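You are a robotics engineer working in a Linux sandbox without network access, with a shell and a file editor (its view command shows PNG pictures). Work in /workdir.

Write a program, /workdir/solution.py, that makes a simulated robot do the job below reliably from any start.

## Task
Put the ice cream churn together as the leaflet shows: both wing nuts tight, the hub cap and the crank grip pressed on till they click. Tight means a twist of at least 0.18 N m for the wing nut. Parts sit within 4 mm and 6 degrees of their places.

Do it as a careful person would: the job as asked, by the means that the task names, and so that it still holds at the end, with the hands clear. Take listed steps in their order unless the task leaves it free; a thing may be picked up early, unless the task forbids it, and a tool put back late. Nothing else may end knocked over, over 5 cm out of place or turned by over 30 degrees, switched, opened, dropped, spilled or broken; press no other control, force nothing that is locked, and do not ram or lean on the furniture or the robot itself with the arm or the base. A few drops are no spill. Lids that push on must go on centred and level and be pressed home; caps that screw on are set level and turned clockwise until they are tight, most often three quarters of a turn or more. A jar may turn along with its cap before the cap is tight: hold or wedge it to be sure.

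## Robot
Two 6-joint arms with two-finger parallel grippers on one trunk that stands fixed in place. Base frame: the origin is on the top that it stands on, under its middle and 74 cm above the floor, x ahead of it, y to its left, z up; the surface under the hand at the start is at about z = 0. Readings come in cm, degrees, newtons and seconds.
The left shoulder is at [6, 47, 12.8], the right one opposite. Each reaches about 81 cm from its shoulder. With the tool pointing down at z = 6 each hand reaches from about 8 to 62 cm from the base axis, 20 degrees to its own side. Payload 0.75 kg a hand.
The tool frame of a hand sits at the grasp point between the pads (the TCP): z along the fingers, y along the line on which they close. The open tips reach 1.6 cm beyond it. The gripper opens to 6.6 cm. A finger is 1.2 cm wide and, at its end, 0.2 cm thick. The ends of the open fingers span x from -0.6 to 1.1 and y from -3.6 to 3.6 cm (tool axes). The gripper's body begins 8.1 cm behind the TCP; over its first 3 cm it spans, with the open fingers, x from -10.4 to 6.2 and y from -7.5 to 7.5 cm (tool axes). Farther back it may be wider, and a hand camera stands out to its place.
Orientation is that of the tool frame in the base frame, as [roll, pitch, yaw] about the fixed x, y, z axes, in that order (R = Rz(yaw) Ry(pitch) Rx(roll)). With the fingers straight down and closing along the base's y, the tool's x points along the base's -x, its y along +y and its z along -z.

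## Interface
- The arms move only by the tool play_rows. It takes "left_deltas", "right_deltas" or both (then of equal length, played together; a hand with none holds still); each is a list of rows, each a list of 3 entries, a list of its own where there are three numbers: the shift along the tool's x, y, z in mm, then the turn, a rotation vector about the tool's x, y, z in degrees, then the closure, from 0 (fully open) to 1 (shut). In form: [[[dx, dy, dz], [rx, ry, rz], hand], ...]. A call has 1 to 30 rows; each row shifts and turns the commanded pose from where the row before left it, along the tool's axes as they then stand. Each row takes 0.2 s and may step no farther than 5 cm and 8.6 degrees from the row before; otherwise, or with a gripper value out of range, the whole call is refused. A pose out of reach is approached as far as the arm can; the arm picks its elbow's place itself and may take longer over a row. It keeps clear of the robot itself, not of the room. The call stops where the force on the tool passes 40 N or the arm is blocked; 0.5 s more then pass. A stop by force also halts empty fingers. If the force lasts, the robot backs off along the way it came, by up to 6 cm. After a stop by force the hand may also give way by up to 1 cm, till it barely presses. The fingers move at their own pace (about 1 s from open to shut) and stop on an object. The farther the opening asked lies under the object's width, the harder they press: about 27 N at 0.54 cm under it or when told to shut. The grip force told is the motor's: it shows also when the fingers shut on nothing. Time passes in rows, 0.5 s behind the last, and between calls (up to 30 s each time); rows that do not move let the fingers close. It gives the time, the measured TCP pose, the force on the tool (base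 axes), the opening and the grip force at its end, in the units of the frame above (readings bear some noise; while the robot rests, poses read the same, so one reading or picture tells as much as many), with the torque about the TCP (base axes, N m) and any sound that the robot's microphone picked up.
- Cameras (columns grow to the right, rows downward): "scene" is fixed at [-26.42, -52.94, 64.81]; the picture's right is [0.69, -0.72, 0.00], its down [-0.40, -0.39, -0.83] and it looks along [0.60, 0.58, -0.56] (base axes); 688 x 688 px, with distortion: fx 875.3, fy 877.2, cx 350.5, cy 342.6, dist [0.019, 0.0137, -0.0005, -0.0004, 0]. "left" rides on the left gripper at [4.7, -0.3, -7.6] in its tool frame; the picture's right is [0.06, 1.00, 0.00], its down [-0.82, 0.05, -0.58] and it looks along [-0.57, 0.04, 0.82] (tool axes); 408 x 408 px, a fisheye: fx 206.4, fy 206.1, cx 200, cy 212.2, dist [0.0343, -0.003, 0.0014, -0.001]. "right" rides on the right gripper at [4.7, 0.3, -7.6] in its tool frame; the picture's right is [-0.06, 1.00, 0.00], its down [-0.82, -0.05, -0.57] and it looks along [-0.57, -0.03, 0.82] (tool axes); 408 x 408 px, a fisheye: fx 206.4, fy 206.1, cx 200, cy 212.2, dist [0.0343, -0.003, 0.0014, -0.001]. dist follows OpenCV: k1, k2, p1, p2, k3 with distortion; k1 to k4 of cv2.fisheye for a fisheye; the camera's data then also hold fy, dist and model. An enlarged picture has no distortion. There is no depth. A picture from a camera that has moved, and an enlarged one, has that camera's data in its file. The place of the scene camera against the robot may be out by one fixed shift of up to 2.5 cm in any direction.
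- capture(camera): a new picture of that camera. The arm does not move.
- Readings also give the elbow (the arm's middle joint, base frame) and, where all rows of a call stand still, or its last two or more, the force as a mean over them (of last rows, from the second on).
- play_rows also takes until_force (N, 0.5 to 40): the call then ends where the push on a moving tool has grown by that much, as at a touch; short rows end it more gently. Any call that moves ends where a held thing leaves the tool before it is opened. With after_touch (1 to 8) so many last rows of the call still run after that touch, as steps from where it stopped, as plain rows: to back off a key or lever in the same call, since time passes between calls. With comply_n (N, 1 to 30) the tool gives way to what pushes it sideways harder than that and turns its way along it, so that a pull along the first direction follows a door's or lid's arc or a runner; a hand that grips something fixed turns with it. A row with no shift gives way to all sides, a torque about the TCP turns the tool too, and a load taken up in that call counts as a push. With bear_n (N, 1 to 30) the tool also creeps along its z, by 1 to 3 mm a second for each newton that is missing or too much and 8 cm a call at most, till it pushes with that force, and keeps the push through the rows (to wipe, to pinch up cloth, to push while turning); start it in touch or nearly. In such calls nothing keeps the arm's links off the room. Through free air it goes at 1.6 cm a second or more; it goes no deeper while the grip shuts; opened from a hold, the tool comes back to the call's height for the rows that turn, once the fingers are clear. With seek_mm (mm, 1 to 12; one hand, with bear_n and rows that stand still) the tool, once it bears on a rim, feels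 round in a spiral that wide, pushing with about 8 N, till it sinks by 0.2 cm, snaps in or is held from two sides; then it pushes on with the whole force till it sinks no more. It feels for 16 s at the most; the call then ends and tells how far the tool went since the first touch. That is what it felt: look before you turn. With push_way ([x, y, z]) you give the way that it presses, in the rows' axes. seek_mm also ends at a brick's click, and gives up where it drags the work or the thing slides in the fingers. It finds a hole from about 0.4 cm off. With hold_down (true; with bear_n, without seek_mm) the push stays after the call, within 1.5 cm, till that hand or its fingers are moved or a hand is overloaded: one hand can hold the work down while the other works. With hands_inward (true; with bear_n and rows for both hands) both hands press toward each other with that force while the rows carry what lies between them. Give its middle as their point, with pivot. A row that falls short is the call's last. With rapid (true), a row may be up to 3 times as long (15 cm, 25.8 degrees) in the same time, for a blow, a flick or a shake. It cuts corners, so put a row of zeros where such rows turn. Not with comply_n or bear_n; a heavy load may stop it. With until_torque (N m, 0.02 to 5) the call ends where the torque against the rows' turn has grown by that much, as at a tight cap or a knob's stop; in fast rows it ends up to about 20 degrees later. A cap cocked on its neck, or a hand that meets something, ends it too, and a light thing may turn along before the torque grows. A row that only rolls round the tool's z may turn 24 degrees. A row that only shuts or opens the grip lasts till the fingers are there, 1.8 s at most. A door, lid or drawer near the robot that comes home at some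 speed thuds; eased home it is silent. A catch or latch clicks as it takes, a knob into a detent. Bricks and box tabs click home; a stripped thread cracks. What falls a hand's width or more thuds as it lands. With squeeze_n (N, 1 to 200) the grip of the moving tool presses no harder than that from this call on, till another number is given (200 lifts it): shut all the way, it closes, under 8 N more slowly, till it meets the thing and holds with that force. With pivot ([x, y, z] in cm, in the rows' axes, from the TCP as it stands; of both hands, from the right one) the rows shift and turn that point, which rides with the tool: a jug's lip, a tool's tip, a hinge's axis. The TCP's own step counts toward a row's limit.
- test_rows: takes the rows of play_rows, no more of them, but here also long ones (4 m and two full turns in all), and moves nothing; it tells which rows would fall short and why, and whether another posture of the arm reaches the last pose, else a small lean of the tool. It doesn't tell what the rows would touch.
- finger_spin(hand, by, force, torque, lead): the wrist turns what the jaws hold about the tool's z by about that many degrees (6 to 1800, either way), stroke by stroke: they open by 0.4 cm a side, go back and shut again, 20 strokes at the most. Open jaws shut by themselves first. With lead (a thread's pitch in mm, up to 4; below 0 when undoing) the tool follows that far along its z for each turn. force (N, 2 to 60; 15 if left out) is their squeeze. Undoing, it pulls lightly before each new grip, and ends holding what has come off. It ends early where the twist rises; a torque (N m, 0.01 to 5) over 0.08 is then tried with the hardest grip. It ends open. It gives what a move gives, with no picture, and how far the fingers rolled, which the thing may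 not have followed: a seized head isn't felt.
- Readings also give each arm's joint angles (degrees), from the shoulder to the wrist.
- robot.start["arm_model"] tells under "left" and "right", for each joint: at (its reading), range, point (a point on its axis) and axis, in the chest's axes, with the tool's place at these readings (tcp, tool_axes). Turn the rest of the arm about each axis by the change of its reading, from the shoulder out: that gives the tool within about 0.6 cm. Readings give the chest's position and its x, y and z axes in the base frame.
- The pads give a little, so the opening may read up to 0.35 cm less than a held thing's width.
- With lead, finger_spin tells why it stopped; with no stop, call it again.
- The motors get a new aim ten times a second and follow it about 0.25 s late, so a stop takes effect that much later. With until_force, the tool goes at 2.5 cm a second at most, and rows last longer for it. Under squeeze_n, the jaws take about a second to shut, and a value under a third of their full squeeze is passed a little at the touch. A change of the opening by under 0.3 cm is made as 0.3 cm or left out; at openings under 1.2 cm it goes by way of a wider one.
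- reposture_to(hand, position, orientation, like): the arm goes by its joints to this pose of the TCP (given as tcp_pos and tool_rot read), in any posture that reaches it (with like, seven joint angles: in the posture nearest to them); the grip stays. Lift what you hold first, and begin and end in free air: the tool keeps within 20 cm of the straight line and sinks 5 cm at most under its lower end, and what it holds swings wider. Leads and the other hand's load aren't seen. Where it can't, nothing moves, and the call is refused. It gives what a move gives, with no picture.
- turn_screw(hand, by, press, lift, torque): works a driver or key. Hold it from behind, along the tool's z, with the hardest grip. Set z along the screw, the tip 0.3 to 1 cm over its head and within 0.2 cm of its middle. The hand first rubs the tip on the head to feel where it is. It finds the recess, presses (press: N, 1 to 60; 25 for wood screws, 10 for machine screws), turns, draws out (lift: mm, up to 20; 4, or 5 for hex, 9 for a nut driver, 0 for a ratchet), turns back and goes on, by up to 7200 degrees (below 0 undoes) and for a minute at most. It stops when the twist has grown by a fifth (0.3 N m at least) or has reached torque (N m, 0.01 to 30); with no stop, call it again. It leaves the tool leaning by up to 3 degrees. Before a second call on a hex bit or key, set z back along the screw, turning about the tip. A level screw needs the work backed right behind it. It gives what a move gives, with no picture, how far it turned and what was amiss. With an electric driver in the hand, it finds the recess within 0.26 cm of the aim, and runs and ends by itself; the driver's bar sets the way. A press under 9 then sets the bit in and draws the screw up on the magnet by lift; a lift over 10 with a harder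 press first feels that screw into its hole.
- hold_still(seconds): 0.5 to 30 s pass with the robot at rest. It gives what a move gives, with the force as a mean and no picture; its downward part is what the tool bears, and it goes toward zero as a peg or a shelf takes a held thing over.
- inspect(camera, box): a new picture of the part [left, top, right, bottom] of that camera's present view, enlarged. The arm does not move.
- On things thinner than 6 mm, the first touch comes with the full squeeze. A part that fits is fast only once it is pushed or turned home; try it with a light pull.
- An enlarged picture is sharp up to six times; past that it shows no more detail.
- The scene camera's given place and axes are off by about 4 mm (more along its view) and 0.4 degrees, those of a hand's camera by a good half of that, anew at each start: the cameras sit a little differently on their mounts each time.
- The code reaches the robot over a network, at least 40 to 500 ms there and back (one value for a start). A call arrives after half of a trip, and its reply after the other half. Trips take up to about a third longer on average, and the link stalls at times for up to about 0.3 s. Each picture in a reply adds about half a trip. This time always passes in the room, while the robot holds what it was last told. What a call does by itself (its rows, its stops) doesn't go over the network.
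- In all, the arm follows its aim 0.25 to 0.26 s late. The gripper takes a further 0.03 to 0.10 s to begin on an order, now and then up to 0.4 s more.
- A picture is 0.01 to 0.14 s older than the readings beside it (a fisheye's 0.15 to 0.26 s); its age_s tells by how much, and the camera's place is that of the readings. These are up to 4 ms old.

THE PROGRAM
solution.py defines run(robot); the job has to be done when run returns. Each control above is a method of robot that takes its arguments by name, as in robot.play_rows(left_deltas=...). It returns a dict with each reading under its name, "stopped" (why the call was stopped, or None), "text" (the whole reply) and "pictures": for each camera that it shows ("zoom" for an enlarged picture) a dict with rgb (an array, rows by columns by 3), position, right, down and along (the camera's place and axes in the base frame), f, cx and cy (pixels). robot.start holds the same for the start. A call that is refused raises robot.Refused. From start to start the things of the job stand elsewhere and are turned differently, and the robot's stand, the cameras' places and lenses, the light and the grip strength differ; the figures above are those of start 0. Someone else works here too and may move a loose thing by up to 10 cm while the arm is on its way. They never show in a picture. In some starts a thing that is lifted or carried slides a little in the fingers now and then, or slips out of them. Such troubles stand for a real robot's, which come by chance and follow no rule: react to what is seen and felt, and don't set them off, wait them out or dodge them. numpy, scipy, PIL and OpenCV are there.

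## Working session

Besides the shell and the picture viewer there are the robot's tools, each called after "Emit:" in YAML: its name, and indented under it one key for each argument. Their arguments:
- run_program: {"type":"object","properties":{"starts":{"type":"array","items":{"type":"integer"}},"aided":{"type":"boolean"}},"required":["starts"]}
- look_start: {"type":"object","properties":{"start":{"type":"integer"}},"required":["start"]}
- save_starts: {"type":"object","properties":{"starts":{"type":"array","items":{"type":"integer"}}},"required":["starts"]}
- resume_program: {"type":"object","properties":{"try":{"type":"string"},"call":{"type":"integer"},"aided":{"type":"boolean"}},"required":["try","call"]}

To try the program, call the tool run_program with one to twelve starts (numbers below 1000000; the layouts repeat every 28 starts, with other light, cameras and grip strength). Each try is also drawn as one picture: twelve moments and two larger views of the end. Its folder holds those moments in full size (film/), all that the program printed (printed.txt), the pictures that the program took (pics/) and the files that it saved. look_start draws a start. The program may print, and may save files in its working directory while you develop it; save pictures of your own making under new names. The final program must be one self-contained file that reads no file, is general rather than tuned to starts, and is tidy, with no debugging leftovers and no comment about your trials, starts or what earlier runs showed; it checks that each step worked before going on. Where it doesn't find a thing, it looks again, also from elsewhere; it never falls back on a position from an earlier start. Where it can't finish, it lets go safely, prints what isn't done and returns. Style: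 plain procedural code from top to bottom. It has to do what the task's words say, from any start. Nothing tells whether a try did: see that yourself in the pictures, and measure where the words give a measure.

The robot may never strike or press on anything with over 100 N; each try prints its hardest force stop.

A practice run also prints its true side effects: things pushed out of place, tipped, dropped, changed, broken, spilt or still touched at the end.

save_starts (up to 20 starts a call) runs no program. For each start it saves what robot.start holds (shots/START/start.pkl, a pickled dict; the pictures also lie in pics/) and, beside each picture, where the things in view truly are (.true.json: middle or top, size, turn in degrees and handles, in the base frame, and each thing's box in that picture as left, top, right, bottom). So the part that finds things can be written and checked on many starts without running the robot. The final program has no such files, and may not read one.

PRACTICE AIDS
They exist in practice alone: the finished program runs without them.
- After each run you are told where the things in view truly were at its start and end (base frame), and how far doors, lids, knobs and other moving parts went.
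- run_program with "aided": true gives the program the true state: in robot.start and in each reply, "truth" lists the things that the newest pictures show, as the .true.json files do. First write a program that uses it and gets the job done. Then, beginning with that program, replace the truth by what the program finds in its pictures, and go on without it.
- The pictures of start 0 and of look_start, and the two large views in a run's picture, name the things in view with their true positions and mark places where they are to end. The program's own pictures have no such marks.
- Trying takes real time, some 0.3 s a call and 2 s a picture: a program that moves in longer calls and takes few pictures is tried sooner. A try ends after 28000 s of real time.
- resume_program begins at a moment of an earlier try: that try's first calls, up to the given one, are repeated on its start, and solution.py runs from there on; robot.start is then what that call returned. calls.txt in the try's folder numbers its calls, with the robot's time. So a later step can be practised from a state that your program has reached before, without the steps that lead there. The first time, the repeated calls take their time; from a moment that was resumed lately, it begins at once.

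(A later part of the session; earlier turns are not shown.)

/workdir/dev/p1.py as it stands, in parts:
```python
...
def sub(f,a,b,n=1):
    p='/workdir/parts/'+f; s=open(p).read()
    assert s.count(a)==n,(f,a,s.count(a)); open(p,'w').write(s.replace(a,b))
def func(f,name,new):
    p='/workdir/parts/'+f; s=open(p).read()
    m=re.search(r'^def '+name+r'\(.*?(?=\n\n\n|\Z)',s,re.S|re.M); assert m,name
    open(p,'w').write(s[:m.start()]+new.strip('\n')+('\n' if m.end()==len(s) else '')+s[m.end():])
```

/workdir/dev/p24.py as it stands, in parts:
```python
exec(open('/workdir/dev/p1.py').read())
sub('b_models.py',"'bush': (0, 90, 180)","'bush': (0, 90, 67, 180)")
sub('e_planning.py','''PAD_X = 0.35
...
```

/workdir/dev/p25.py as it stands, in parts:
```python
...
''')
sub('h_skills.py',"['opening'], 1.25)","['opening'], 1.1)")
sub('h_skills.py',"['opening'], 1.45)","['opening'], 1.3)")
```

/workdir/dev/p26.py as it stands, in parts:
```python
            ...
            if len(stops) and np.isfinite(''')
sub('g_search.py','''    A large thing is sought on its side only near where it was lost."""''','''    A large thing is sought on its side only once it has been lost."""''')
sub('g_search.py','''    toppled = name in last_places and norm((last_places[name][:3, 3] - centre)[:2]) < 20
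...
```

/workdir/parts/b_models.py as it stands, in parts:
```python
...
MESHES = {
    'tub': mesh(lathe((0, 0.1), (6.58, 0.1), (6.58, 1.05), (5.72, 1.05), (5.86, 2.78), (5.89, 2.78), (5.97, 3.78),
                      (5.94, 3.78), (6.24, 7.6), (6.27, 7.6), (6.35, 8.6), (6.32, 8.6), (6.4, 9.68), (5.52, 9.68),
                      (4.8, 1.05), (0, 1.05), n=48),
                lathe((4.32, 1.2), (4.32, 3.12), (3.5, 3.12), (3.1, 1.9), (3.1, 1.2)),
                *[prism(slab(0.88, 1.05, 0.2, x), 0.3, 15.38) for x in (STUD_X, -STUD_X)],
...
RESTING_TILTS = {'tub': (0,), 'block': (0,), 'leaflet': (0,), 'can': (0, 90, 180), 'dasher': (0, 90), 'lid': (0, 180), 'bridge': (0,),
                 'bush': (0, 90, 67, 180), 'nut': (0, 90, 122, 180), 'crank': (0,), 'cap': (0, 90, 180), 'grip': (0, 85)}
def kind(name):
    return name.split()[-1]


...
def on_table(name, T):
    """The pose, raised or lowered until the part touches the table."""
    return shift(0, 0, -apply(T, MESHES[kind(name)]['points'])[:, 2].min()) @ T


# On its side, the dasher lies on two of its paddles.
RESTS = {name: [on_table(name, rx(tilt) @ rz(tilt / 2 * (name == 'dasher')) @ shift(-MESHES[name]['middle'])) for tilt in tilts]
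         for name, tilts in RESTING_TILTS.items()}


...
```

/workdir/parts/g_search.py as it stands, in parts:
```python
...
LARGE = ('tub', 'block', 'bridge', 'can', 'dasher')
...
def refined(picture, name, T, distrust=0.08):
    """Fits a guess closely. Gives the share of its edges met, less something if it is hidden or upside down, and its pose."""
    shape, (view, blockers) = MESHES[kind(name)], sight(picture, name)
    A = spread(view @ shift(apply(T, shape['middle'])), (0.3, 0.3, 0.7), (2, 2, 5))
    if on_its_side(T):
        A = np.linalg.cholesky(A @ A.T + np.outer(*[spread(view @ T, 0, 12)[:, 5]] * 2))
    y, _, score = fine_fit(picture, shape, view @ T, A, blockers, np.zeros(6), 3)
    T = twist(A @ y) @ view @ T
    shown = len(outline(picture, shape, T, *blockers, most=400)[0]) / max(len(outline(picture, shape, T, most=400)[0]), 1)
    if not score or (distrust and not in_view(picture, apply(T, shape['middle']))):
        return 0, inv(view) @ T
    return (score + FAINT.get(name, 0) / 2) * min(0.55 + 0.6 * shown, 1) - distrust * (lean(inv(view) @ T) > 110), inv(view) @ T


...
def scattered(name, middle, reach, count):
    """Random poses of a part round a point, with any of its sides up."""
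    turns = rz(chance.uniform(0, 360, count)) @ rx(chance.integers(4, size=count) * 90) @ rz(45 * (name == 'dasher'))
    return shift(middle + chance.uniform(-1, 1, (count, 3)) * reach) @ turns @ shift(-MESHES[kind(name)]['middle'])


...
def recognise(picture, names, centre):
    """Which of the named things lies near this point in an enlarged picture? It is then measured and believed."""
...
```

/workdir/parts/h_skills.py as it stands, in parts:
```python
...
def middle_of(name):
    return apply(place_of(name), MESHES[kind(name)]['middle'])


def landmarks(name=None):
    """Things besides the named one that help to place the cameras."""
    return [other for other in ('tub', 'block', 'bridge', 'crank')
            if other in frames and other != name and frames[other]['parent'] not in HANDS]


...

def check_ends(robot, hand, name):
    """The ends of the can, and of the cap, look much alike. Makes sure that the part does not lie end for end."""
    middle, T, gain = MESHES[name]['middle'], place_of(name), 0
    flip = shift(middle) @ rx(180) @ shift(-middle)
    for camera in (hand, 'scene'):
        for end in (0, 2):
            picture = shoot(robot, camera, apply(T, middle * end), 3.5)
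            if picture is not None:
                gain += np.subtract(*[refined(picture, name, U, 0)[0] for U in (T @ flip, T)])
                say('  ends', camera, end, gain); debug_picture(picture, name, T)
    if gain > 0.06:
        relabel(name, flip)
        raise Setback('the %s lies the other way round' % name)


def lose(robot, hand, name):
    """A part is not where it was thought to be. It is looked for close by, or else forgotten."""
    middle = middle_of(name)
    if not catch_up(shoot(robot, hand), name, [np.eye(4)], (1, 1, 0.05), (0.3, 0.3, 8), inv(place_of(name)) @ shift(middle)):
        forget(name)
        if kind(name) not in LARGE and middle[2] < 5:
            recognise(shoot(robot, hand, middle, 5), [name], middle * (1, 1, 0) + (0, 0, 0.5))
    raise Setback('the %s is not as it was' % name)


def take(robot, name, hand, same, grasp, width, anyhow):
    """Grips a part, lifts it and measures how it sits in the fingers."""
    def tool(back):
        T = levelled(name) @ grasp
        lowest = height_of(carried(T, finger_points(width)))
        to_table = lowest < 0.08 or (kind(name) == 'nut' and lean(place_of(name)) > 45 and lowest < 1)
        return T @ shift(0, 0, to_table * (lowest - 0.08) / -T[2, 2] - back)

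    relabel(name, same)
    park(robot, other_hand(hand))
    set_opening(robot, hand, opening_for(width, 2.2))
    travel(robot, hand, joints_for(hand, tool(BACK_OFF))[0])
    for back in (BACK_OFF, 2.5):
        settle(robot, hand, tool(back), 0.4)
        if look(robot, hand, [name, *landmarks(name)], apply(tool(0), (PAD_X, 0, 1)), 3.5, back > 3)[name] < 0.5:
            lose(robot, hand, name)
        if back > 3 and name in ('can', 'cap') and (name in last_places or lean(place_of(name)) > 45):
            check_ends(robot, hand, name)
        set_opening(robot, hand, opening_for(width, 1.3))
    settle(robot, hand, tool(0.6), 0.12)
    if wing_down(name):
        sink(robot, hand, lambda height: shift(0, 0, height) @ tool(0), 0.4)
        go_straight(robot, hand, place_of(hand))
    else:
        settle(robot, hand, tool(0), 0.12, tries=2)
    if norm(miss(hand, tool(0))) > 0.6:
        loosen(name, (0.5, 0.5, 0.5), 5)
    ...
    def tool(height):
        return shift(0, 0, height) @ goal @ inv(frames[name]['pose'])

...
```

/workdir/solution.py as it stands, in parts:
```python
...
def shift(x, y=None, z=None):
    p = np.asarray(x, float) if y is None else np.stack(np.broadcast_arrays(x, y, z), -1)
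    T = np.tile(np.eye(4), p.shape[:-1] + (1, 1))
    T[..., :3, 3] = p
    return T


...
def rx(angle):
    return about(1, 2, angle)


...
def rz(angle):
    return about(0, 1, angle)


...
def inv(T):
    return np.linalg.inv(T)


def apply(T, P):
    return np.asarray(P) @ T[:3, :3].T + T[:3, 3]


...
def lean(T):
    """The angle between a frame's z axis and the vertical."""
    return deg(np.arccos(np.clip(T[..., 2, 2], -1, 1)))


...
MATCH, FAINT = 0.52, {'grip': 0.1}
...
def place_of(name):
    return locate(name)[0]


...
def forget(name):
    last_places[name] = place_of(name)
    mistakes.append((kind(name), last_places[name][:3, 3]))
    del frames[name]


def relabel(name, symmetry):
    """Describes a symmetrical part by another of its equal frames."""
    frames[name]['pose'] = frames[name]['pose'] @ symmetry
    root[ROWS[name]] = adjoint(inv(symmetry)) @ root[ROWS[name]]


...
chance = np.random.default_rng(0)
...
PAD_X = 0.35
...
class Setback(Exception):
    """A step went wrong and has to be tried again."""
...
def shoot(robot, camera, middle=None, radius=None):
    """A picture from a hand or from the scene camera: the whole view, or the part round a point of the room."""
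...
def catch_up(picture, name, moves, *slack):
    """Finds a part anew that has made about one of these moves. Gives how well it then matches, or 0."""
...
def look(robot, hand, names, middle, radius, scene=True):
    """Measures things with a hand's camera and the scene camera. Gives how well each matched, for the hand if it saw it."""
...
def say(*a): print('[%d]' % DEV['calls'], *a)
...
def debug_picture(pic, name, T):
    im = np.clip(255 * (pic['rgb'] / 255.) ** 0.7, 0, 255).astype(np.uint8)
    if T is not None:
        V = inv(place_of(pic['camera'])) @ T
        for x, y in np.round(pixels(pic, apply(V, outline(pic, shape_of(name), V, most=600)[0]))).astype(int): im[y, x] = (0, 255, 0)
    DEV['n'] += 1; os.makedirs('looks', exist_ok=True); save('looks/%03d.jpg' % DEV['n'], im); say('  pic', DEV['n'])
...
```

```bash
cd /workdir; cp -r parts parts_bak_046; cat > dev/p28.py <<'EOF'
from p1 import *
func('h_skills.py','check_ends','''
def check_ends(robot, hand, name):
    """The two ends of some round parts look much alike. Makes sure that the part does not lie end for end."""
    middle, T, scores = MESHES[name]['middle'], place_of(name), [(0, 0)]
    flip = shift(middle) @ rx(180) @ shift(-middle)
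    for camera in (hand, 'scene'):
        for end in (0, 2):
            picture = shoot(robot, camera, apply(T, middle * end), 3.5)
            if picture is not None:
                scores.append([refined(picture, name, U, 0)[0] for U in (T, T @ flip)])
                say('  ends', camera, end, scores[-1]); debug_picture(picture, name, T)
    as_believed, flipped = np.transpose(scores)
    if flipped.sum() > as_believed.sum() + 0.06 and flipped.max() > MATCH:
        relabel(name, flip)
        raise Setback('the %s lies the other way round' % name)
''')
func('h_skills.py','lose','''
def lose(robot, hand, name):
    """A part is not where it was thought to be; if it has fallen, it may lean. It is looked for close by, or else forgotten."""
    middle = middle_of(name)
    slack = ((1, 1, 0.4), 8) if name in last_places else ((1, 1, 0.05), (0.3, 0.3, 8))
    if not catch_up(shoot(robot, hand), name, [np.eye(4)], *slack, inv(place_of(name)) @ shift(middle)):
        forget(name)
        if kind(name) not in LARGE and middle[2] < 5:
            recognise(shoot(robot, hand, middle, 5), [name], middle * (1, 1, 0) + (0, 0, 0.5))
    raise Setback('the %s is not as it was' % name)
''')
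sub('h_skills.py','''        if look(robot, hand, [name, *landmarks(name)], apply(tool(0), (PAD_X, 0, 1)), 3.5, back > 3)[name] < 0.5:
            lose(robot, hand, name)
        if back > 3 and name in ('can', 'cap') and (name in last_places or lean(place_of(name)) > 45):
            check_ends(robot, hand, name)
''','''        score = look(robot, hand, [name, *landmarks(name)], apply(tool(0), (PAD_X, 0, 1)), 3.5, back > 3)[name]
        if back > 3 and name in ('can', 'bush', 'cap') and (name in last_places or lean(place_of(name)) > 45):
            check_ends(robot, hand, name)
        if score < 0.5:
            lose(robot, hand, name)
''')
sub('b_models.py','''# On its side, the dasher lies on two of its paddles.
RESTS = {name: [on_table(name, rx(tilt) @ rz(tilt / 2 * (name == 'dasher')) @ shift(-MESHES[name]['middle'])) for tilt in tilts]
         for name, tilts in RESTING_TILTS.items()}
''','''RESTS = {name: [on_table(name, rx(tilt) @ shift(-MESHES[name]['middle'])) for tilt in tilts] for name, tilts in RESTING_TILTS.items()}
# On its side, the dasher mostly lies on two of its paddles.
RESTS['dasher'].insert(1, on_table('dasher', RESTS['dasher'][1] @ rz(45)))
''')
sub('g_search.py','''    return (score + FAINT.get(name, 0) / 2) * min(0.55 + 0.6 * shown, 1) - distrust * (lean(inv(view) @ T) > 110), inv(view) @ T
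''','''    unlikely = lean(inv(view) @ T) > (150 if name in last_places else 110)
    return (score + FAINT.get(name, 0) / 2) * min(0.55 + 0.6 * shown, 1) - distrust * unlikely, inv(view) @ T
''')
sub('g_search.py','''@ rz(45 * (name == 'dasher'))
''','''@ rz(45 * (name == 'dasher') * chance.integers(2, size=count))
''')
EOF
cd dev && python p28.py && cd .. && python build.py xr && python -c "import ast;ast.parse(open('solution.py').read())"; cat dev/xr.py; cat dev/sum.py; cat build.py
```

```text
built xr 2415 lines
_survey=survey
def survey(robot):
    _survey(robot); say('missing',missing()); against_truth(THINGS); checkpoint('survey')
def main(robot):
    if not CFG.get('resume'): return real_run(robot)
    for name in PARTS[PARTS.index(CFG['part']):]:
        if not do_step(robot,name): break
    stand_clear(robot)
import sys,glob,re
for d in sorted(glob.glob('/workdir/runs/'+sys.argv[1]+'_*'),key=lambda d:int(d.split('start')[-1])):
    L=open(d+'/log.txt').read().split('\n'); print('==',d.split('/')[-1],'layout',int(d.split('start')[-1])%28)
    last=''
    for l in L:
        m=re.match(r'\[(\d+)\]',l)
        if m: last=m.group(1)
        if l.startswith('Setback') or 'Error' in l or 'followed' in l or 'tub anew' in l or 'tub pushed' in l: print('  ',last,l[:130])
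    print('   sounds',[(re.match(r'\[(\d+)',l).group(1),re.search(r'heard: ([a-z, ]*)',l).group(1)) for l in L if 'heard:' in l])
    print('   plans',[l.split('plan ')[1].split(' [')[0].replace(' None','!').replace('tilt ','') for l in L if '] plan ' in l])
    print('   trim',[l.split()[-1][:5] for l in L if '] trim' in l], [l.split('|')[0].split('truth')[1] for l in L if 'truth grip' in l][-1:])
import sys,glob,json,re
src=''.join(open(f).read() for f in sorted(glob.glob('/workdir/parts/*.py')))
mode=sys.argv[1] if len(sys.argv)>1 else 'final'
if mode!='final':
    cfg={}
    for a in sys.argv[2:]:
        k,v=a.split('=',1)
        try: cfg[k]=json.loads(v)
        except Exception: cfg[k]=v
    json.dump(cfg,open('/workdir/dev/cfg.json','w'))
    src+=open('/workdir/dev/hooks.py').read()+open('/workdir/dev/common.py').read()+open(f'/workdir/dev/{mode}.py').read()
else:
    src=''.join(l for l in src.splitlines(True) if not re.match(r'\s*(say|against_truth|checkpoint|debug_picture)\(',l) and not l.rstrip().endswith('# dev'))
    assert not re.search(r'\b(say|against_truth|checkpoint|debug_picture)\(',src)
open('/workdir/solution.py','w').write(src)
compile(src,'solution.py','exec'); print('built',mode,src.count('\n'),'lines')
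```

Emit:
run_program:
  starts: [100,101,102,103,104,105,106,107,108,109]

```text
start 100: the program ran to its end; ended at 1672 s after 1134 calls; force stops 0; side effects: none; picture: runs/047_start100/film.png
truly, at the start (base frame, cm): churn tub middle [24.5, 6.7, 8.8], turned -1.0 degrees; freezer can middle [29.6, 20.7, 5.8], turned 97.0 degrees; dasher middle [38.3, 10.1, 9.0], turned -74.0 degrees; can lid middle [25.6, 31.8, 1.2], turned 107.0 degrees; churn bridge middle [44.0, -30.6, 0.6], turned -49.0 degrees; brass bush middle [45.3, 8.5, 1.1], turned 12.0 degrees; churn crank middle [32.8, -10.7, 1.4], turned -35.0 degrees; wing nut middle [24.8, -14.9, 0.8], turned -124.0 degrees; wing nut middle [49.5, 3.3, 0.8], turned 70.0 degrees; hub cap middle [19.4, -34.2, 0.9], turned -36.0 degrees; crank grip middle [46.2, -15.0, 1.2], turned 12.0 degrees; ice cream churn leaflet middle [62.7, 5.0, 13.3], turned -90.0 degrees; dasher block middle [41.8, 29.5, 1.2], turned -90.0 degrees; pump collar middle [37.8, -49.0, 1.7], turned -90.0 degrees; dosing cup middle [28.3, -56.0, 2.6], turned -90.0 degrees; square pump jar middle [39.8, -58.0, 5.3], turned -84.0 degrees
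truly, at the end (base frame, cm): churn tub middle [24.4, 6.7, 8.8], turned 0.0 degrees; freezer can middle [24.5, 6.7, 7.6], turned 67.0 degrees; can lid middle [24.5, 6.7, 13.9], turned 88.0 degrees; churn bridge middle [24.4, 6.7, 16.2], turned 180.0 degrees; brass bush middle [24.4, 6.7, 16.8], turned -22.0 degrees; churn crank middle [22.0, 6.7, 19.1], turned -179.0 degrees; wing nut middle [16.2, 6.7, 17.8], turned -31.0 degrees; wing nut middle [32.6, 6.6, 17.8], turned 28.0 degrees; hub cap middle [24.4, 6.8, 20.1], turned 116.0 degrees; crank grip middle [19.3, 6.7, 20.5], turned -19.0 degrees; pump stand middle [32.3, -75.0, 1.5], turned -90.0 degrees; dosing cup middle [28.3, -56.0, 2.6], turned -90.0 degrees; square pump jar middle [39.8, -58.0, 5.3], turned -84.0 degrees; pump barrel middle [39.8, -89.0, 6.1], turned -90.0 degrees; pump collar middle [37.8, -49.0, 1.7], turned -90.0 degrees
Setback with the first nut: stopped in row 13 (right hand): the held thing left the tool; the commanded pose is now the measured one.
Setback with the crank: the crank has slid in the fingers.
Setback with the crank: stopped in row 1 (right hand): the held thing left the tool; the commanded pose is now the measured one.
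The churn is together.

start 101: the program ran to its end; ended at 1606 s after 1112 calls; force stops 0; side effects: none; picture: runs/047_start101/film.png
truly, at the start (base frame, cm): churn tub middle [25.6, -0.2, 8.8], turned -88.0 degrees; freezer can middle [17.7, 31.2, 5.8], turned 102.0 degrees; dasher middle [27.3, 24.2, 9.0], turned -156.0 degrees; can lid middle [39.5, 9.4, 1.2], turned 119.0 degrees; churn bridge middle [30.6, -23.0, 0.6], turned 64.0 degrees; brass bush middle [12.4, 18.0, 1.1], turned 153.0 degrees; churn crank middle [40.0, 1.1, 1.4], turned -15.0 degrees; wing nut middle [22.9, 14.0, 0.8], turned 173.0 degrees; wing nut middle [10.4, -0.1, 0.8], turned -164.0 degrees; hub cap middle [7.2, -24.7, 0.9], turned -47.0 degrees; crank grip middle [36.7, -6.8, 1.2], turned -33.0 degrees; dasher block middle [36.8, 24.5, 1.2], turned -90.0 degrees; ice cream churn leaflet middle [56.9, 3.9, 13.3], turned -87.0 degrees
truly, at the end (base frame, cm): churn tub middle [25.6, -0.2, 8.8], turned -88.0 degrees; freezer can middle [25.6, -0.1, 7.6], turned 90.0 degrees; dasher middle [25.7, -0.2, 11.2], turned -178.0 degrees; can lid middle [25.7, -0.2, 14.1], turned 108.0 degrees; churn bridge middle [25.7, -0.3, 16.2], turned 92.0 degrees; brass bush middle [25.7, -0.2, 16.8], turned 167.0 degrees; churn crank middle [25.8, -2.6, 19.2], turned -87.0 degrees; wing nut middle [25.3, 8.0, 17.8], turned 68.0 degrees; wing nut middle [25.9, -8.4, 17.8], turned -98.0 degrees; hub cap middle [25.7, -0.3, 20.1], turned -64.0 degrees; crank grip middle [25.9, -5.4, 20.5], turned -74.0 degrees; dosing cup middle [23.3, -61.0, 2.6], turned -90.0 degrees; pump stand middle [27.3, -80.0, 1.5], turned -90.0 degrees; square pump jar middle [34.8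, -63.0, 5.3], turned -84.0 degrees; pump collar middle [32.8, -54.0, 1.7], turned -90.0 degrees; pump barrel middle [34.8, -94.0, 6.1], turned -90.0 degrees
Setback with the dasher: the dasher has slid in the fingers.
Setback with the grip: stopped in row 7 (right hand): the held thing left the tool; the commanded pose is now the measured one.
The churn is together.

start 102: the program ran to its end; ended at 1368 s after 995 calls; force stops 0; side effects: none; picture: runs/047_start102/film.png
truly, at the start (base frame, cm): churn tub middle [20.8, 3.2, 8.8], turned -169.0 degrees; freezer can middle [29.7, 42.8, 5.8], turned 148.0 degrees; dasher middle [38.5, 10.5, 9.0], turned 13.0 degrees; can lid middle [11.7, 27.6, 1.2], turned 3.0 degrees; churn bridge middle [44.0, -11.6, 0.6], turned 76.0 degrees; brass bush middle [20.2, 26.7, 1.1], turned 66.0 degrees; churn crank middle [50.6, -26.7, 1.4], turned 36.0 degrees; wing nut middle [20.2, -9.5, 0.8], turned 156.0 degrees; wing nut middle [23.2, -36.9, 0.8], turned 175.0 degrees; hub cap middle [28.6, -16.2, 0.9], turned 45.0 degrees; crank grip middle [13.0, -12.6, 1.2], turned 150.0 degrees; pump collar middle [37.8, -49.0, 1.7], turned -90.0 degrees; square pump jar middle [39.8, -58.0, 5.3], turned -84.0 degrees; dosing cup middle [28.3, -56.0, 2.6], turned -90.0 degrees; ice cream churn leaflet middle [61.0, 2.7, 13.3], turned -91.0 degrees; dasher block middle [41.8, 29.5, 1.2], turned -90.0 degrees
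truly, at the end (base frame, cm): churn tub middle [20.9, 3.2, 8.8], turned -169.0 degrees; freezer can middle [20.8, 3.2, 7.6], turned 83.0 degrees; can lid middle [20.9, 3.2, 13.9], turned 1.0 degrees; churn bridge middle [20.9, 3.2, 16.2], turned 12.0 degrees; brass bush middle [20.9, 3.3, 16.8], turned 39.0 degrees; churn crank middle [23.3, 3.8, 19.1], turned 13.0 degrees; wing nut middle [12.8, 1.6, 17.8], turned 146.0 degrees; wing nut middle [28.9, 4.8, 17.8], turned 163.0 degrees; hub cap middle [20.9, 3.3, 20.2], turned 69.0 degrees; crank grip middle [25.9, 4.3, 20.5], turned -166.0 degrees; pump stand middle [32.3, -75.0, 1.5], turned -90.0 degrees; dosing cup middle [28.3, -56.0, 2.6], turned -90.0 degrees; square pump jar middle [39.8, -58.0, 5.3], turned -84.0 degrees; pump barrel middle [39.8, -89.0, 6.1], turned -90.0 degrees; pump collar middle [37.8, -49.0, 1.7], turned -90.0 degrees
The churn is together.

start 103: the program ran to its end; ended at 1658 s after 1044 calls; force stops 0; side effects: none; picture: runs/047_start103/film.png
truly, at the start (base frame, cm): churn tub middle [31.3, 15.0, 8.8], turned -90.0 degrees; freezer can middle [44.8, 22.0, 5.8], turned 145.0 degrees; dasher middle [8.2, 25.4, 9.0], turned 43.0 degrees; can lid middle [26.3, 35.6, 1.2], turned -102.0 degrees; churn bridge middle [41.5, -15.6, 0.6], turned 176.0 degrees; brass bush middle [42.3, 9.3, 1.1], turned 53.0 degrees; churn crank middle [9.7, -6.7, 1.4], turned -66.0 degrees; wing nut middle [38.2, 2.2, 0.8], turned 88.0 degrees; wing nut middle [24.3, 1.4, 0.8], turned 59.0 degrees; hub cap middle [34.1, -5.4, 0.9], turned 70.0 degrees; crank grip middle [9.0, 4.3, 1.2], turned 19.0 degrees; dasher block middle [41.8, 39.5, 1.2], turned -90.0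 degrees; ice cream churn leaflet middle [61.9, 11.7, 13.3], turned -91.0 degrees; pump collar middle [37.8, -39.0, 1.7], turned -90.0 degrees
truly, at the end (base frame, cm): churn tub middle [31.0, 14.9, 8.8], turned -94.0 degrees; freezer can middle [31.0, 14.8, 7.6], turned 126.0 degrees; can lid middle [31.0, 14.7, 13.9], turned -155.0 degrees; churn bridge middle [31.0, 14.8, 16.2], turned -94.0 degrees; brass bush middle [31.0, 14.8, 16.8], turned -9.0 degrees; churn crank middle [31.2, 17.1, 19.1], turned 87.0 degrees; wing nut middle [31.6, 23.0, 17.8], turned -156.0 degrees; wing nut middle [30.5, 6.7, 17.8], turned 87.0 degrees; hub cap middle [31.0, 14.8, 20.1], turned 75.0 degrees; crank grip middle [31.3, 19.8, 20.5], turned 88.0 degrees; pump stand middle [32.3, -65.0, 1.5], turned -90.0 degrees; pump barrel middle [39.8, -79.0, 6.1], turned -90.0 degrees; dosing cup middle [28.3, -46.0, 2.6], turned -90.0 degrees; pump plunger middle [39.8, -88.5, 6.0], turned -90.0 degrees; drying block middle [39.8, -86.0, 1.7], turned -90.0 degrees; square pump jar middle [39.8, -48.0, 5.3], turned -84.0 degrees
Setback with the lid: the lid is not as it was.
Setback with the second nut: the second nut is not as it was.
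The churn is together.

start 104: the program ran to its end; ended at 1633 s after 1047 calls; force stops 0; side effects: none; picture: runs/047_start104/film.png
truly, at the start (base frame, cm): churn tub middle [27.5, -4.4, 8.8], turned -9.0 degrees; freezer can middle [23.8, 36.5, 5.8], turned -112.0 degrees; dasher middle [24.3, 16.0, 9.0], turned 62.0 degrees; can lid middle [44.9, 4.1, 1.2], turned -27.0 degrees; churn bridge middle [36.9, -32.6, 0.6], turned 172.0 degrees; brass bush middle [32.8, 7.8, 1.1], turned -106.0 degrees; churn crank middle [19.6, -37.0, 1.4], turned 147.0 degrees; wing nut middle [37.6, -41.2, 0.8], turned -60.0 degrees; wing nut middle [25.1, -22.6, 0.8], turned -121.0 degrees; hub cap middle [29.8, -18.9, 0.9], turned 89.0 degrees; crank grip middle [10.1, -15.5, 1.2], turned -53.0 degrees; pump collar middle [37.8, -59.0, 1.7], turned -90.0 degrees; square pump jar middle [39.8, -68.0, 5.3], turned -84.0 degrees; dosing cup middle [28.3, -66.0, 2.6], turned -90.0 degrees; dasher block middle [41.8, 19.5, 1.2], turned -90.0 degrees
truly, at the end (base frame, cm): churn tub middle [27.5, -4.5, 8.8], turned -9.0 degrees; freezer can middle [27.4, -4.4, 7.6], turned -142.0 degrees; dasher middle [27.4, -4.4, 11.2], turned 169.0 degrees; can lid middle [27.4, -4.5, 13.9], turned -46.0 degrees; churn bridge middle [27.5, -4.4, 16.2], turned 171.0 degrees; brass bush middle [27.5, -4.4, 16.8], turned -102.0 degrees; churn crank middle [29.9, -4.9, 19.1], turned -11.0 degrees; wing nut middle [35.6, -5.8, 17.8], turned 96.0 degrees; wing nut middle [19.4, -3.2, 17.8], turned -172.0 degrees; hub cap middle [27.5, -4.4, 20.1], turned 96.0 degrees; crank grip middle [32.6, -5.4, 20.5], turned -171.0 degrees; dosing cup middle [28.3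, -66.0, 2.6], turned -90.0 degrees; pump stand middle [32.3, -85.0, 1.5], turned -90.0 degrees; square pump jar middle [39.8, -68.0, 5.3], turned -84.0 degrees; pump collar middle [37.8, -59.0, 1.7], turned -90.0 degrees
Setback with the dasher: stopped in row 7 (left hand): the held thing left the tool; the commanded pose is now the measured one.
The churn is together.

start 105: the program ran to its end; ended at 1415 s after 1015 calls; force stops 0; side effects: none; picture: runs/047_start105/film.png
truly, at the start (base frame, cm): churn tub middle [31.1, 4.2, 8.8], turned -92.0 degrees; freezer can middle [16.2, 14.2, 5.8], turned -1.0 degrees; dasher middle [24.4, 33.1, 9.0], turned -13.0 degrees; can lid middle [18.3, 4.2, 1.2], turned 100.0 degrees; churn bridge middle [33.2, -27.5, 0.6], turned 171.0 degrees; brass bush middle [47.0, 31.4, 1.3], turned -91.0 degrees; churn crank middle [43.5, -6.4, 1.4], turned -94.0 degrees; wing nut middle [37.6, -20.4, 0.8], turned -132.0 degrees; wing nut middle [24.2, -34.4, 0.8], turned 167.0 degrees; hub cap middle [27.3, -11.2, 0.9], turned -54.0 degrees; crank grip middle [36.9, -13.2, 1.2], turned -64.0 degrees; ice cream churn leaflet middle [61.5, 6.6, 13.3], turned -91.0 degrees; dasher block middle [39.6, 32.8, 1.2], turned -86.0 degrees; pump collar middle [37.8, -49.0, 1.7], turned -90.0 degrees
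truly, at the end (base frame, cm): churn tub middle [31.2, 4.2, 8.8], turned -92.0 degrees; freezer can middle [31.2, 4.3, 7.6], turned 18.0 degrees; can lid middle [31.1, 4.4, 13.9], turned 107.0 degrees; churn bridge middle [31.2, 4.3, 16.2], turned -92.0 degrees; brass bush middle [31.2, 4.3, 16.8], turned -63.0 degrees; churn crank middle [31.1, 2.0, 19.2], turned -90.0 degrees; wing nut middle [30.9, -4.0, 17.8], turned -164.0 degrees; wing nut middle [31.4, 12.4, 17.8], turned 148.0 degrees; hub cap middle [31.2, 4.4, 20.1], turned 22.0 degrees; crank grip middle [31.1, -0.7, 20.6], turned -104.0 degrees; pump stand middle [32.3, -75.0, 1.5], turned -90.0 degrees; dosing cup middle [28.3, -56.0, 2.6], turned -90.0 degrees; square pump jar middle [39.8, -58.0, 5.3], turned -84.0 degrees; pump barrel middle [39.8, -89.0, 6.1], turned -90.0 degrees; pump collar middle [37.8, -49.0, 1.7], turned -90.0 degrees
The churn is together.

start 106: the program ran to its end; ended at 1658 s after 1053 calls; force stops 0; side effects: none; picture: runs/047_start106/film.png
truly, at the start (base frame, cm): churn tub middle [36.3, 6.6, 8.8], turned -87.0 degrees; freezer can middle [32.3, 38.7, 5.8], turned -90.0 degrees; dasher middle [8.3, 28.2, 9.0], turned 50.0 degrees; can lid middle [18.6, 16.1, 1.2], turned -86.0 degrees; churn bridge middle [48.6, -25.9, 0.6], turned 154.0 degrees; brass bush middle [44.0, 21.4, 1.1], turned 4.0 degrees; churn crank middle [29.0, 22.6, 1.4], turned -56.0 degrees; wing nut middle [16.6, -10.9, 0.8], turned 23.0 degrees; wing nut middle [18.8, 6.0, 0.8], turned 140.0 degrees; hub cap middle [47.5, -15.0, 0.9], turned 25.0 degrees; crank grip middle [29.6, -12.5, 1.2], turned 2.0 degrees; dasher block middle [41.8, 34.5, 1.2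], turned -90.0 degrees; ice cream churn leaflet middle [58.5, 14.2, 13.3], turned -86.0 degrees; pump collar middle [37.8, -44.0, 1.7], turned -90.0 degrees
truly, at the end (base frame, cm): churn tub middle [37.0, 6.1, 8.8], turned -96.0 degrees; freezer can middle [37.0, 6.2, 7.6], turned -137.0 degrees; can lid middle [37.1, 6.2, 13.9], turned -75.0 degrees; churn bridge middle [37.0, 6.2, 16.2], turned -96.0 degrees; brass bush middle [37.1, 6.2, 16.8], turned -13.0 degrees; churn crank middle [36.8, 3.8, 19.1], turned -96.0 degrees; wing nut middle [36.2, -2.0, 17.8], turned 1.0 degrees; wing nut middle [37.8, 14.3, 17.8], turned 10.0 degrees; hub cap middle [37.1, 6.2, 20.2], turned 82.0 degrees; crank grip middle [36.5, 1.1, 20.5], turned -104.0 degrees; pump stand middle [32.3, -70.0, 1.5], turned -90.0 degrees; dosing cup middle [28.3, -51.0, 2.6], turned -90.0 degrees; pump barrel middle [39.8, -84.0, 6.1], turned -90.0 degrees; square pump jar middle [39.8, -53.0, 5.3], turned -84.0 degrees; drying block middle [39.8, -91.0, 1.7], turned -90.0 degrees
Setback with the second nut: stopped in row 4 (right hand): the held thing left the tool; the commanded pose is now the measured one.
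Setback with the cap: the cap is not as it was.
The churn is together.

start 107: the program ran to its end; ended at 1573 s after 918 calls; force stops 0; side effects: none; picture: runs/047_start107/film.png
truly, at the start (base frame, cm): churn tub middle [19.5, 2.7, 8.8], turned 160.0 degrees; freezer can middle [28.8, 37.7, 5.8], turned -57.0 degrees; dasher middle [55.4, 27.0, 9.0], turned 0.0 degrees; can lid middle [23.5, 18.7, 1.2], turned -116.0 degrees; churn bridge middle [43.6, -17.1, 0.6], turned 63.0 degrees; brass bush middle [47.8, 13.2, 1.1], turned 96.0 degrees; churn crank middle [32.1, -19.9, 1.4], turned -62.0 degrees; wing nut middle [33.9, -10.5, 0.8], turned 26.0 degrees; wing nut middle [34.7, 5.3, 0.8], turned -23.0 degrees; hub cap middle [23.5, -34.0, 0.9], turned 169.0 degrees; crank grip middle [4.4, -22.0, 1.2], turned 148.0 degrees; dasher block middle [41.8, 24.5, 1.2], turned -90.0 degrees; ice cream churn leaflet middle [63.5, 0.6, 13.3], turned -90.0 degrees
truly, at the end (base frame, cm): churn tub middle [19.5, 2.7, 8.8], turned 160.0 degrees; freezer can middle [19.4, 2.7, 7.6], turned -98.0 degrees; can lid middle [19.5, 2.6, 14.0], turned -134.0 degrees; churn bridge middle [19.6, 2.6, 16.2], turned 160.0 degrees; brass bush middle [19.6, 2.6, 16.8], turned 122.0 degrees; churn crank middle [21.8, 1.9, 19.1], turned -18.0 degrees; wing nut middle [27.2, -0.2, 17.8], turned 107.0 degrees; wing nut middle [11.8, 5.5, 17.8], turned 115.0 degrees; hub cap middle [19.5, 2.6, 20.1], turned -158.0 degrees; crank grip middle [24.4, 1.1, 20.5], turned 160.0 degrees; dosing cup middle [28.3, -61.0, 2.6], turned -90.0 degrees; pump stand middle [32.3, -80.0, 1.5], turned -90.0 degrees; square pump jar middle [39.8, -63.0, 5.3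], turned -84.0 degrees; pump collar middle [37.8, -54.0, 1.7], turned -90.0 degrees; pump barrel middle [39.8, -94.0, 6.1], turned -90.0 degrees
The churn is together.

start 108: the program ran to its end; ended at 1593 s after 1082 calls; force stops 0; side effects: none; picture: runs/047_start108/film.png
truly, at the start (base frame, cm): churn tub middle [13.8, 15.8, 8.8], turned -4.0 degrees; freezer can middle [14.4, -5.1, 5.8], turned 144.0 degrees; dasher middle [51.2, 35.7, 9.0], turned 125.0 degrees; can lid middle [44.6, 3.8, 1.2], turned -99.0 degrees; churn bridge middle [39.1, -30.9, 0.6], turned -96.0 degrees; brass bush middle [41.2, -3.3, 1.1], turned -154.0 degrees; churn crank middle [19.0, -26.4, 1.4], turned -168.0 degrees; wing nut middle [25.5, 2.4, 0.8], turned -169.0 degrees; wing nut middle [27.5, -37.1, 0.8], turned -55.0 degrees; hub cap middle [18.5, -39.9, 0.9], turned 131.0 degrees; crank grip middle [30.6, -4.9, 1.2], turned 178.0 degrees; dasher block middle [41.8, 19.5, 1.2], turned -90.0 degrees; ice cream churn leaflet middle [62.9, -3.8, 13.3], turned -90.0 degrees
truly, at the end (base frame, cm): churn tub middle [13.6, 15.8, 8.8], turned -5.0 degrees; freezer can middle [13.7, 15.9, 7.6], turned 130.0 degrees; can lid middle [13.6, 15.8, 13.9], turned -126.0 degrees; churn bridge middle [13.6, 15.9, 16.2], turned -5.0 degrees; brass bush middle [13.5, 15.9, 16.8], turned -166.0 degrees; churn crank middle [11.2, 16.1, 19.1], turned 173.0 degrees; wing nut middle [21.8, 15.1, 17.8], turned -110.0 degrees; wing nut middle [5.5, 16.5, 17.8], turned 117.0 degrees; hub cap middle [13.5, 15.8, 20.1], turned -33.0 degrees; crank grip middle [8.5, 16.4, 20.5], turned -63.0 degrees; dosing cup middle [28.3, -66.0, 2.6], turned -90.0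 degrees; pump stand middle [32.3, -85.0, 1.5], turned -90.0 degrees; square pump jar middle [39.8, -68.0, 5.3], turned -84.0 degrees; pump collar middle [37.8, -59.0, 1.7], turned -90.0 degrees
Setback with the crank: stopped in row 5 (right hand): the held thing left the tool; the commanded pose is now the measured one.
The churn is together.

start 109: the program ran to its end; ended at 1274 s after 996 calls; force stops 0; side effects: none; picture: runs/047_start109/film.png
truly, at the start (base frame, cm): churn tub middle [13.3, 14.4, 8.8], turned 98.0 degrees; freezer can middle [19.2, 34.2, 5.8], turned 11.0 degrees; dasher middle [54.5, 43.1, 9.0], turned 35.0 degrees; can lid middle [29.1, 30.9, 1.2], turned -113.0 degrees; churn bridge middle [46.5, -12.3, 0.6], turned -78.0 degrees; brass bush middle [37.1, 17.4, 1.1], turned 127.0 degrees; churn crank middle [35.3, -18.6, 1.4], turned 79.0 degrees; wing nut middle [29.8, 20.3, 0.8], turned 77.0 degrees; wing nut middle [32.8, -1.5, 0.8], turned -64.0 degrees; hub cap middle [32.6, 3.9, 0.9], turned -178.0 degrees; crank grip middle [18.9, -3.4, 1.2], turned -150.0 degrees; ice cream churn leaflet middle [62.0, 14.0, 13.3], turned -89.0 degrees; dasher block middle [41.8, 39.5, 1.2], turned -90.0 degrees; pump collar middle [37.8, -39.0, 1.7], turned -90.0 degrees
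truly, at the end (base frame, cm): churn tub middle [13.3, 14.4, 8.8], turned 97.0 degrees; freezer can middle [13.2, 14.4, 7.6], turned 130.0 degrees; can lid middle [13.2, 14.3, 14.0], turned -148.0 degrees; churn bridge middle [13.2, 14.4, 16.2], turned -83.0 degrees; brass bush middle [13.3, 14.3, 16.8], turned 97.0 degrees; churn crank middle [13.5, 12.0, 19.2], turned -84.0 degrees; wing nut middle [12.2, 22.6, 17.8], turned 8.0 degrees; wing nut middle [14.3, 6.3, 17.8], turned -139.0 degrees; hub cap middle [13.2, 14.4, 20.1], turned 160.0 degrees; crank grip middle [13.8, 9.3, 20.6], turned 92.0 degrees; pump stand middle [32.3, -65.0, 1.5], turned -90.0 degrees; pump barrel middle [39.8, -79.0, 6.1], turned -90.0 degrees; dosing cup middle [28.3, -46.0, 2.6], turned -90.0 degrees; pump plunger middle [39.8, -88.5, 6.0], turned -90.0 degrees; drying block middle [39.8, -86.0, 1.7], turned -90.0 degrees; square pump jar middle [39.8, -48.0, 5.3], turned -84.0 degrees
Setback with the can: stopped in row 5 (left hand): the held thing left the tool; the commanded pose is now the measured one.
The churn is together.
```

```bash
cd /workdir; cp -r parts parts_bak_047; python dev/sum.py 047 | cut -c1-260
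```

```text
== 047_start100 layout 16
   353 Setback with the first nut: stopped in row 13 (right hand): the held thing left the tool; the commanded pose is now the measured o
   840 Setback with the crank: the crank has slid in the fingers.
   841 Setback with the crank: stopped in row 1 (right hand): the held thing left the tool; the commanded pose is now the measured one.
   sounds [('353', 'thud'), ('966', 'snap'), ('1089', 'snap, pop'), ('1123', 'snap')]
   plans ['can left 10! at', 'dasher left 10! at', 'lid left 0! at', 'bridge right 45! at', 'bush left 10! at', 'first nut right -45! at', 'first nut right 20! at', 'second nut left 110 (array([21.04, 26.  ,  0.78]), 90) at', 'second nut left 80 (array([ 8.  ,
   trim ['0.805'] []
== 047_start101 layout 17
   132 Setback with the dasher: the dasher has slid in the fingers.
   985 Setback with the grip: stopped in row 7 (right hand): the held thing left the tool; the commanded pose is now the measured one.
   sounds [('922', 'snap'), ('985', 'thud'), ('1052', 'pop'), ('1053', 'snap'), ('1082', 'snap')]
   plans ['can left 10! at', 'dasher left 20! at', 'dasher left 20! at', 'lid left 10! at', 'bridge right 10! at', 'bush left 10! at', 'first nut right 126 (array([ 38.  , -22.96,   0.78]), 90) at', 'first nut right 80 (array([ 38.  , -22.  ,   0.33]), 25) at'
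   trim ['5.395', '0.575'] []
== 047_start102 layout 18
   sounds [('888', 'snap'), ('968', 'snap')]
   plans ['can left 10! at', 'dasher left 20! at', 'lid left 0! at', 'bridge right 20! at', 'bush left 0! at', 'first nut right 110 (array([ 39.32, -12.68,   0.78]), 90) at', 'first nut right 80 (array([ 40.  , -12.  ,   0.33]), 25) at', 'first nut right 10! a
   trim ['3.256', '1.347'] []
== 047_start103 layout 19
   212 Setback with the lid: the lid is not as it was.
   660 Setback with the second nut: the second nut is not as it was.
   829 [829]   tub pushed 0.6959245450970053 0.7510568697225841
   sounds [('937', 'snap'), ('1036', 'snap')]
   plans ['can left 10! at', 'dasher left 10! at', 'lid left 0! at', 'lid left 0! at', 'bridge right 45! at', 'bush left 0! at', 'first nut right -45! at', 'second nut left 90 (array([ 7.32, 18.68,  0.78]), 90) at', 'second nut left 80 (array([ 8.  , 18.  ,  0
   trim ['0.990'] []
== 047_start104 layout 20
   153 Setback with the dasher: stopped in row 7 (left hand): the held thing left the tool; the commanded pose is now the measured one.
   sounds [('153', 'thud'), ('923', 'snap'), ('1038', 'snap')]
   plans ['can left 20! at', 'dasher left 28! at', 'dasher left -45! at', 'lid left 20! at', 'bridge right 10! at', 'bush left 20! at', 'first nut right -45! at', 'second nut right -45! at', 'crank right -10! at', 'cap right 10! at', 'grip right 90 (array([ 21
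   trim ['-1.79'] []
== 047_start105 layout 21
   sounds [('818', 'snap'), ('932', 'snap, pop'), ('961', 'snap')]
   plans ['can left 10! at', 'dasher left 20! at', 'lid left 10! at', 'bridge right 28! at', 'bush left -62 (array([16.  , 18.  ,  0.39]), 25) at', 'bush left 10! at', 'first nut right -54! at', 'second nut right 52! at', 'crank right 28! at', 'cap right 28! a
   trim ['6.290', '3.729', '1.571'] []
== 047_start106 layout 22
   669 [669]   tub pushed 0.635326104767961 0.7113255927266137
   767 Setback with the second nut: stopped in row 4 (right hand): the held thing left the tool; the commanded pose is now the measured o
   843 Setback with the cap: the cap is not as it was.
   sounds [('920', 'snap'), ('1000', 'pop, snap'), ('1010', 'snap')]
   plans ['can left 10! at', 'dasher left 20! at', 'lid left 10! at', 'bridge right 36! at', 'bush left 10! at', 'first nut left 80 (array([14.  , 10.  ,  0.33]), 25) at', 'first nut left 10! at', 'second nut right -45! at', 'crank left 10! at', 'cap right 36!
   trim ['-7.61', '-1.59'] []
== 047_start107 layout 23
   sounds [('840', 'snap'), ('909', 'snap')]
   plans ['can left 10! at', 'dasher left 20! at', 'lid left 10! at', 'bridge right 20! at', 'bush left 10! at', 'first nut left -90 (array([23.04, 28.  ,  0.78]), 90) at', 'first nut left 80 (array([26.  , 20.  ,  0.33]), 25) at', 'first nut left 10! at', 'se
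   trim ['2.279'] []
== 047_start108 layout 24
   796 Setback with the crank: stopped in row 5 (right hand): the held thing left the tool; the commanded pose is now the measured one.
   sounds [('961', 'snap'), ('1042', 'pop'), ('1044', 'snap'), ('1072', 'snap')]
   plans ['can left 10! at', 'dasher left 10! at', 'lid left 10! at', 'bridge right 10 (array([16., -6.,  0.]), 0) at', 'bridge left 10! at', 'bush left 20! at', 'first nut left -70 (array([28.  , 28.  ,  0.33]), 25) at', 'first nut left 0! at', 'second nut ri
   trim ['-2.33'] []
== 047_start109 layout 25
   57 Setback with the can: stopped in row 5 (left hand): the held thing left the tool; the commanded pose is now the measured one.
   sounds [('57', 'thud'), ('863', 'snap'), ('937', 'snap, pop'), ('938', 'snap')]
   plans ['can left 10! at', 'can left 142 (array([28.  , 40.24,  2.95]), 90) at', 'can left 52! at', 'dasher left 10! at', 'lid left 0! at', 'bridge right 36! at', 'bush left 0! at', 'first nut right -45! at', 'second nut left 52! at', 'crank right 36! at', '
   trim ['-4.16', '-0.53'] []
```

View /workdir/runs/047_start106/film.png

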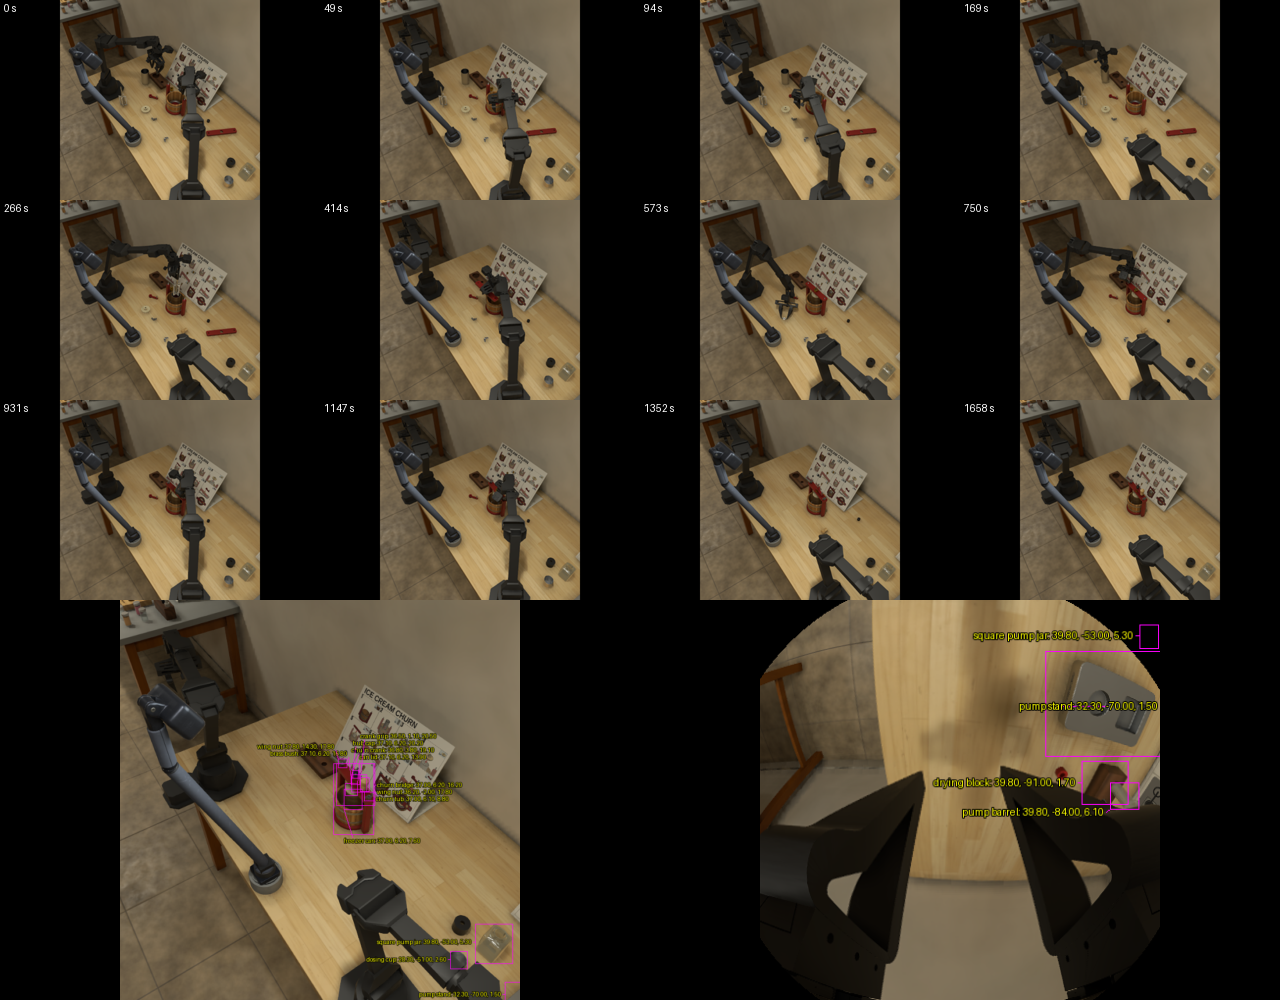

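```bash
cd /workdir; awk '/^\[(6[3-7][0-9]|76[0-9]|77[0-9])\]/' runs/047_start106/log.txt | cut -c1-200 | head -120
```

```text
[630]   pic 251 scene f3938 tub 0.71
[631]   pic 252 right camera f550 bridge 0.75
[631]   pic 253 right camera f550 second nut 0.70
[631]   nut z 17.32 coasted 7
[634]     fork [ 0.06  0.05 -0.13] free True begin -145
[638]   pic 254 scene f3938 tub 0.72
[639]   pic 255 right camera f527 bridge 0.72
[639]   pic 256 right camera f527 second nut 0.71
[639]   nut z 17.27 coasted 6
[642]     fork [-0.03 -0.01  0.17] free True begin -144
[646]   pic 257 scene f3938 tub 0.72
[647]   pic 258 right camera f518 bridge 0.77
[647]   pic 259 right camera f518 second nut 0.71
[647]   nut z 17.23 coasted 7
[649]     fork [0.01 0.07 0.11] free True begin -145
[653]   pic 260 scene f3938 tub 0.72
[654]   pic 261 right camera f541 bridge 0.77
[654]   pic 262 right camera f541 second nut 0.72
[654]   nut z 17.19 coasted -35
[657]     fork [-0.01 -0.02 -0.15] free True begin -104
[661]   pic 263 scene f3938 tub 0.72
[662]   pic 264 right camera f500 bridge 0.76
[662]   pic 265 right camera f500 second nut 0.73
[662]   nut z 17.16 coasted 3
[665]     fork [-0.09 -0.05 -0.02] free True begin -141
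[669]   pic 266 scene f3938 tub 0.64
[669]   tub pushed 0.635326104767961 0.7113255927266137
[670]   pic 267 right camera f492 bridge 0.72
[670]   pic 268 right camera f492 second nut 0.73
[670]   nut z 17.11 coasted 23
[672]     fork [-0.05  0.08  0.01] free True begin -153
[676]   pic 269 scene f3919 tub 0.73
[677]   pic 270 right camera f534 bridge 0.74
[677]   pic 271 right camera f534 second nut 0.71
[677]   nut z 17.06 coasted 7
[679]     fork [ 0.07 -0.03  0.22] free True begin -145
[760]   pic 291 right camera f496 bridge 0.77
[760]   pic 292 right camera f496 second nut 0.71
[760]   nut z 16.82 coasted 2
[762]     fork [-0.05 -0.06  0.05] free False begin -134
[765]     more -83.23305677200788 0.09665580570235376
[767] play_rows stopped: stopped in row 4 (right hand): the held thing left the tool; the commanded pose is now the measured one ['stopped in row 4 (right hand): the held thing left the tool; the comm
[770] stance right (np.float64(56.165904961146595), 12) -145.0
[776]   pic 293 scene f3919 tub 0.69
[779]   pic 294 right camera f206 tub 0.75 bridge 0.79 dasher 0.72 block 0.81 crank 0.74 second nut 0.68 first nut 0.72 bush 0.79
[779]   pic 295 right camera f561 tub 0.72 bridge 0.82 second nut 0.70
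[779]   pic 296 scene f4624 tub 0.70 bridge 0.81 second nut 0.74 first nut 0.74
[779]   seated? second nut [-0.01 -0.02 -0.55] lean 0.2 turn 1.1
```

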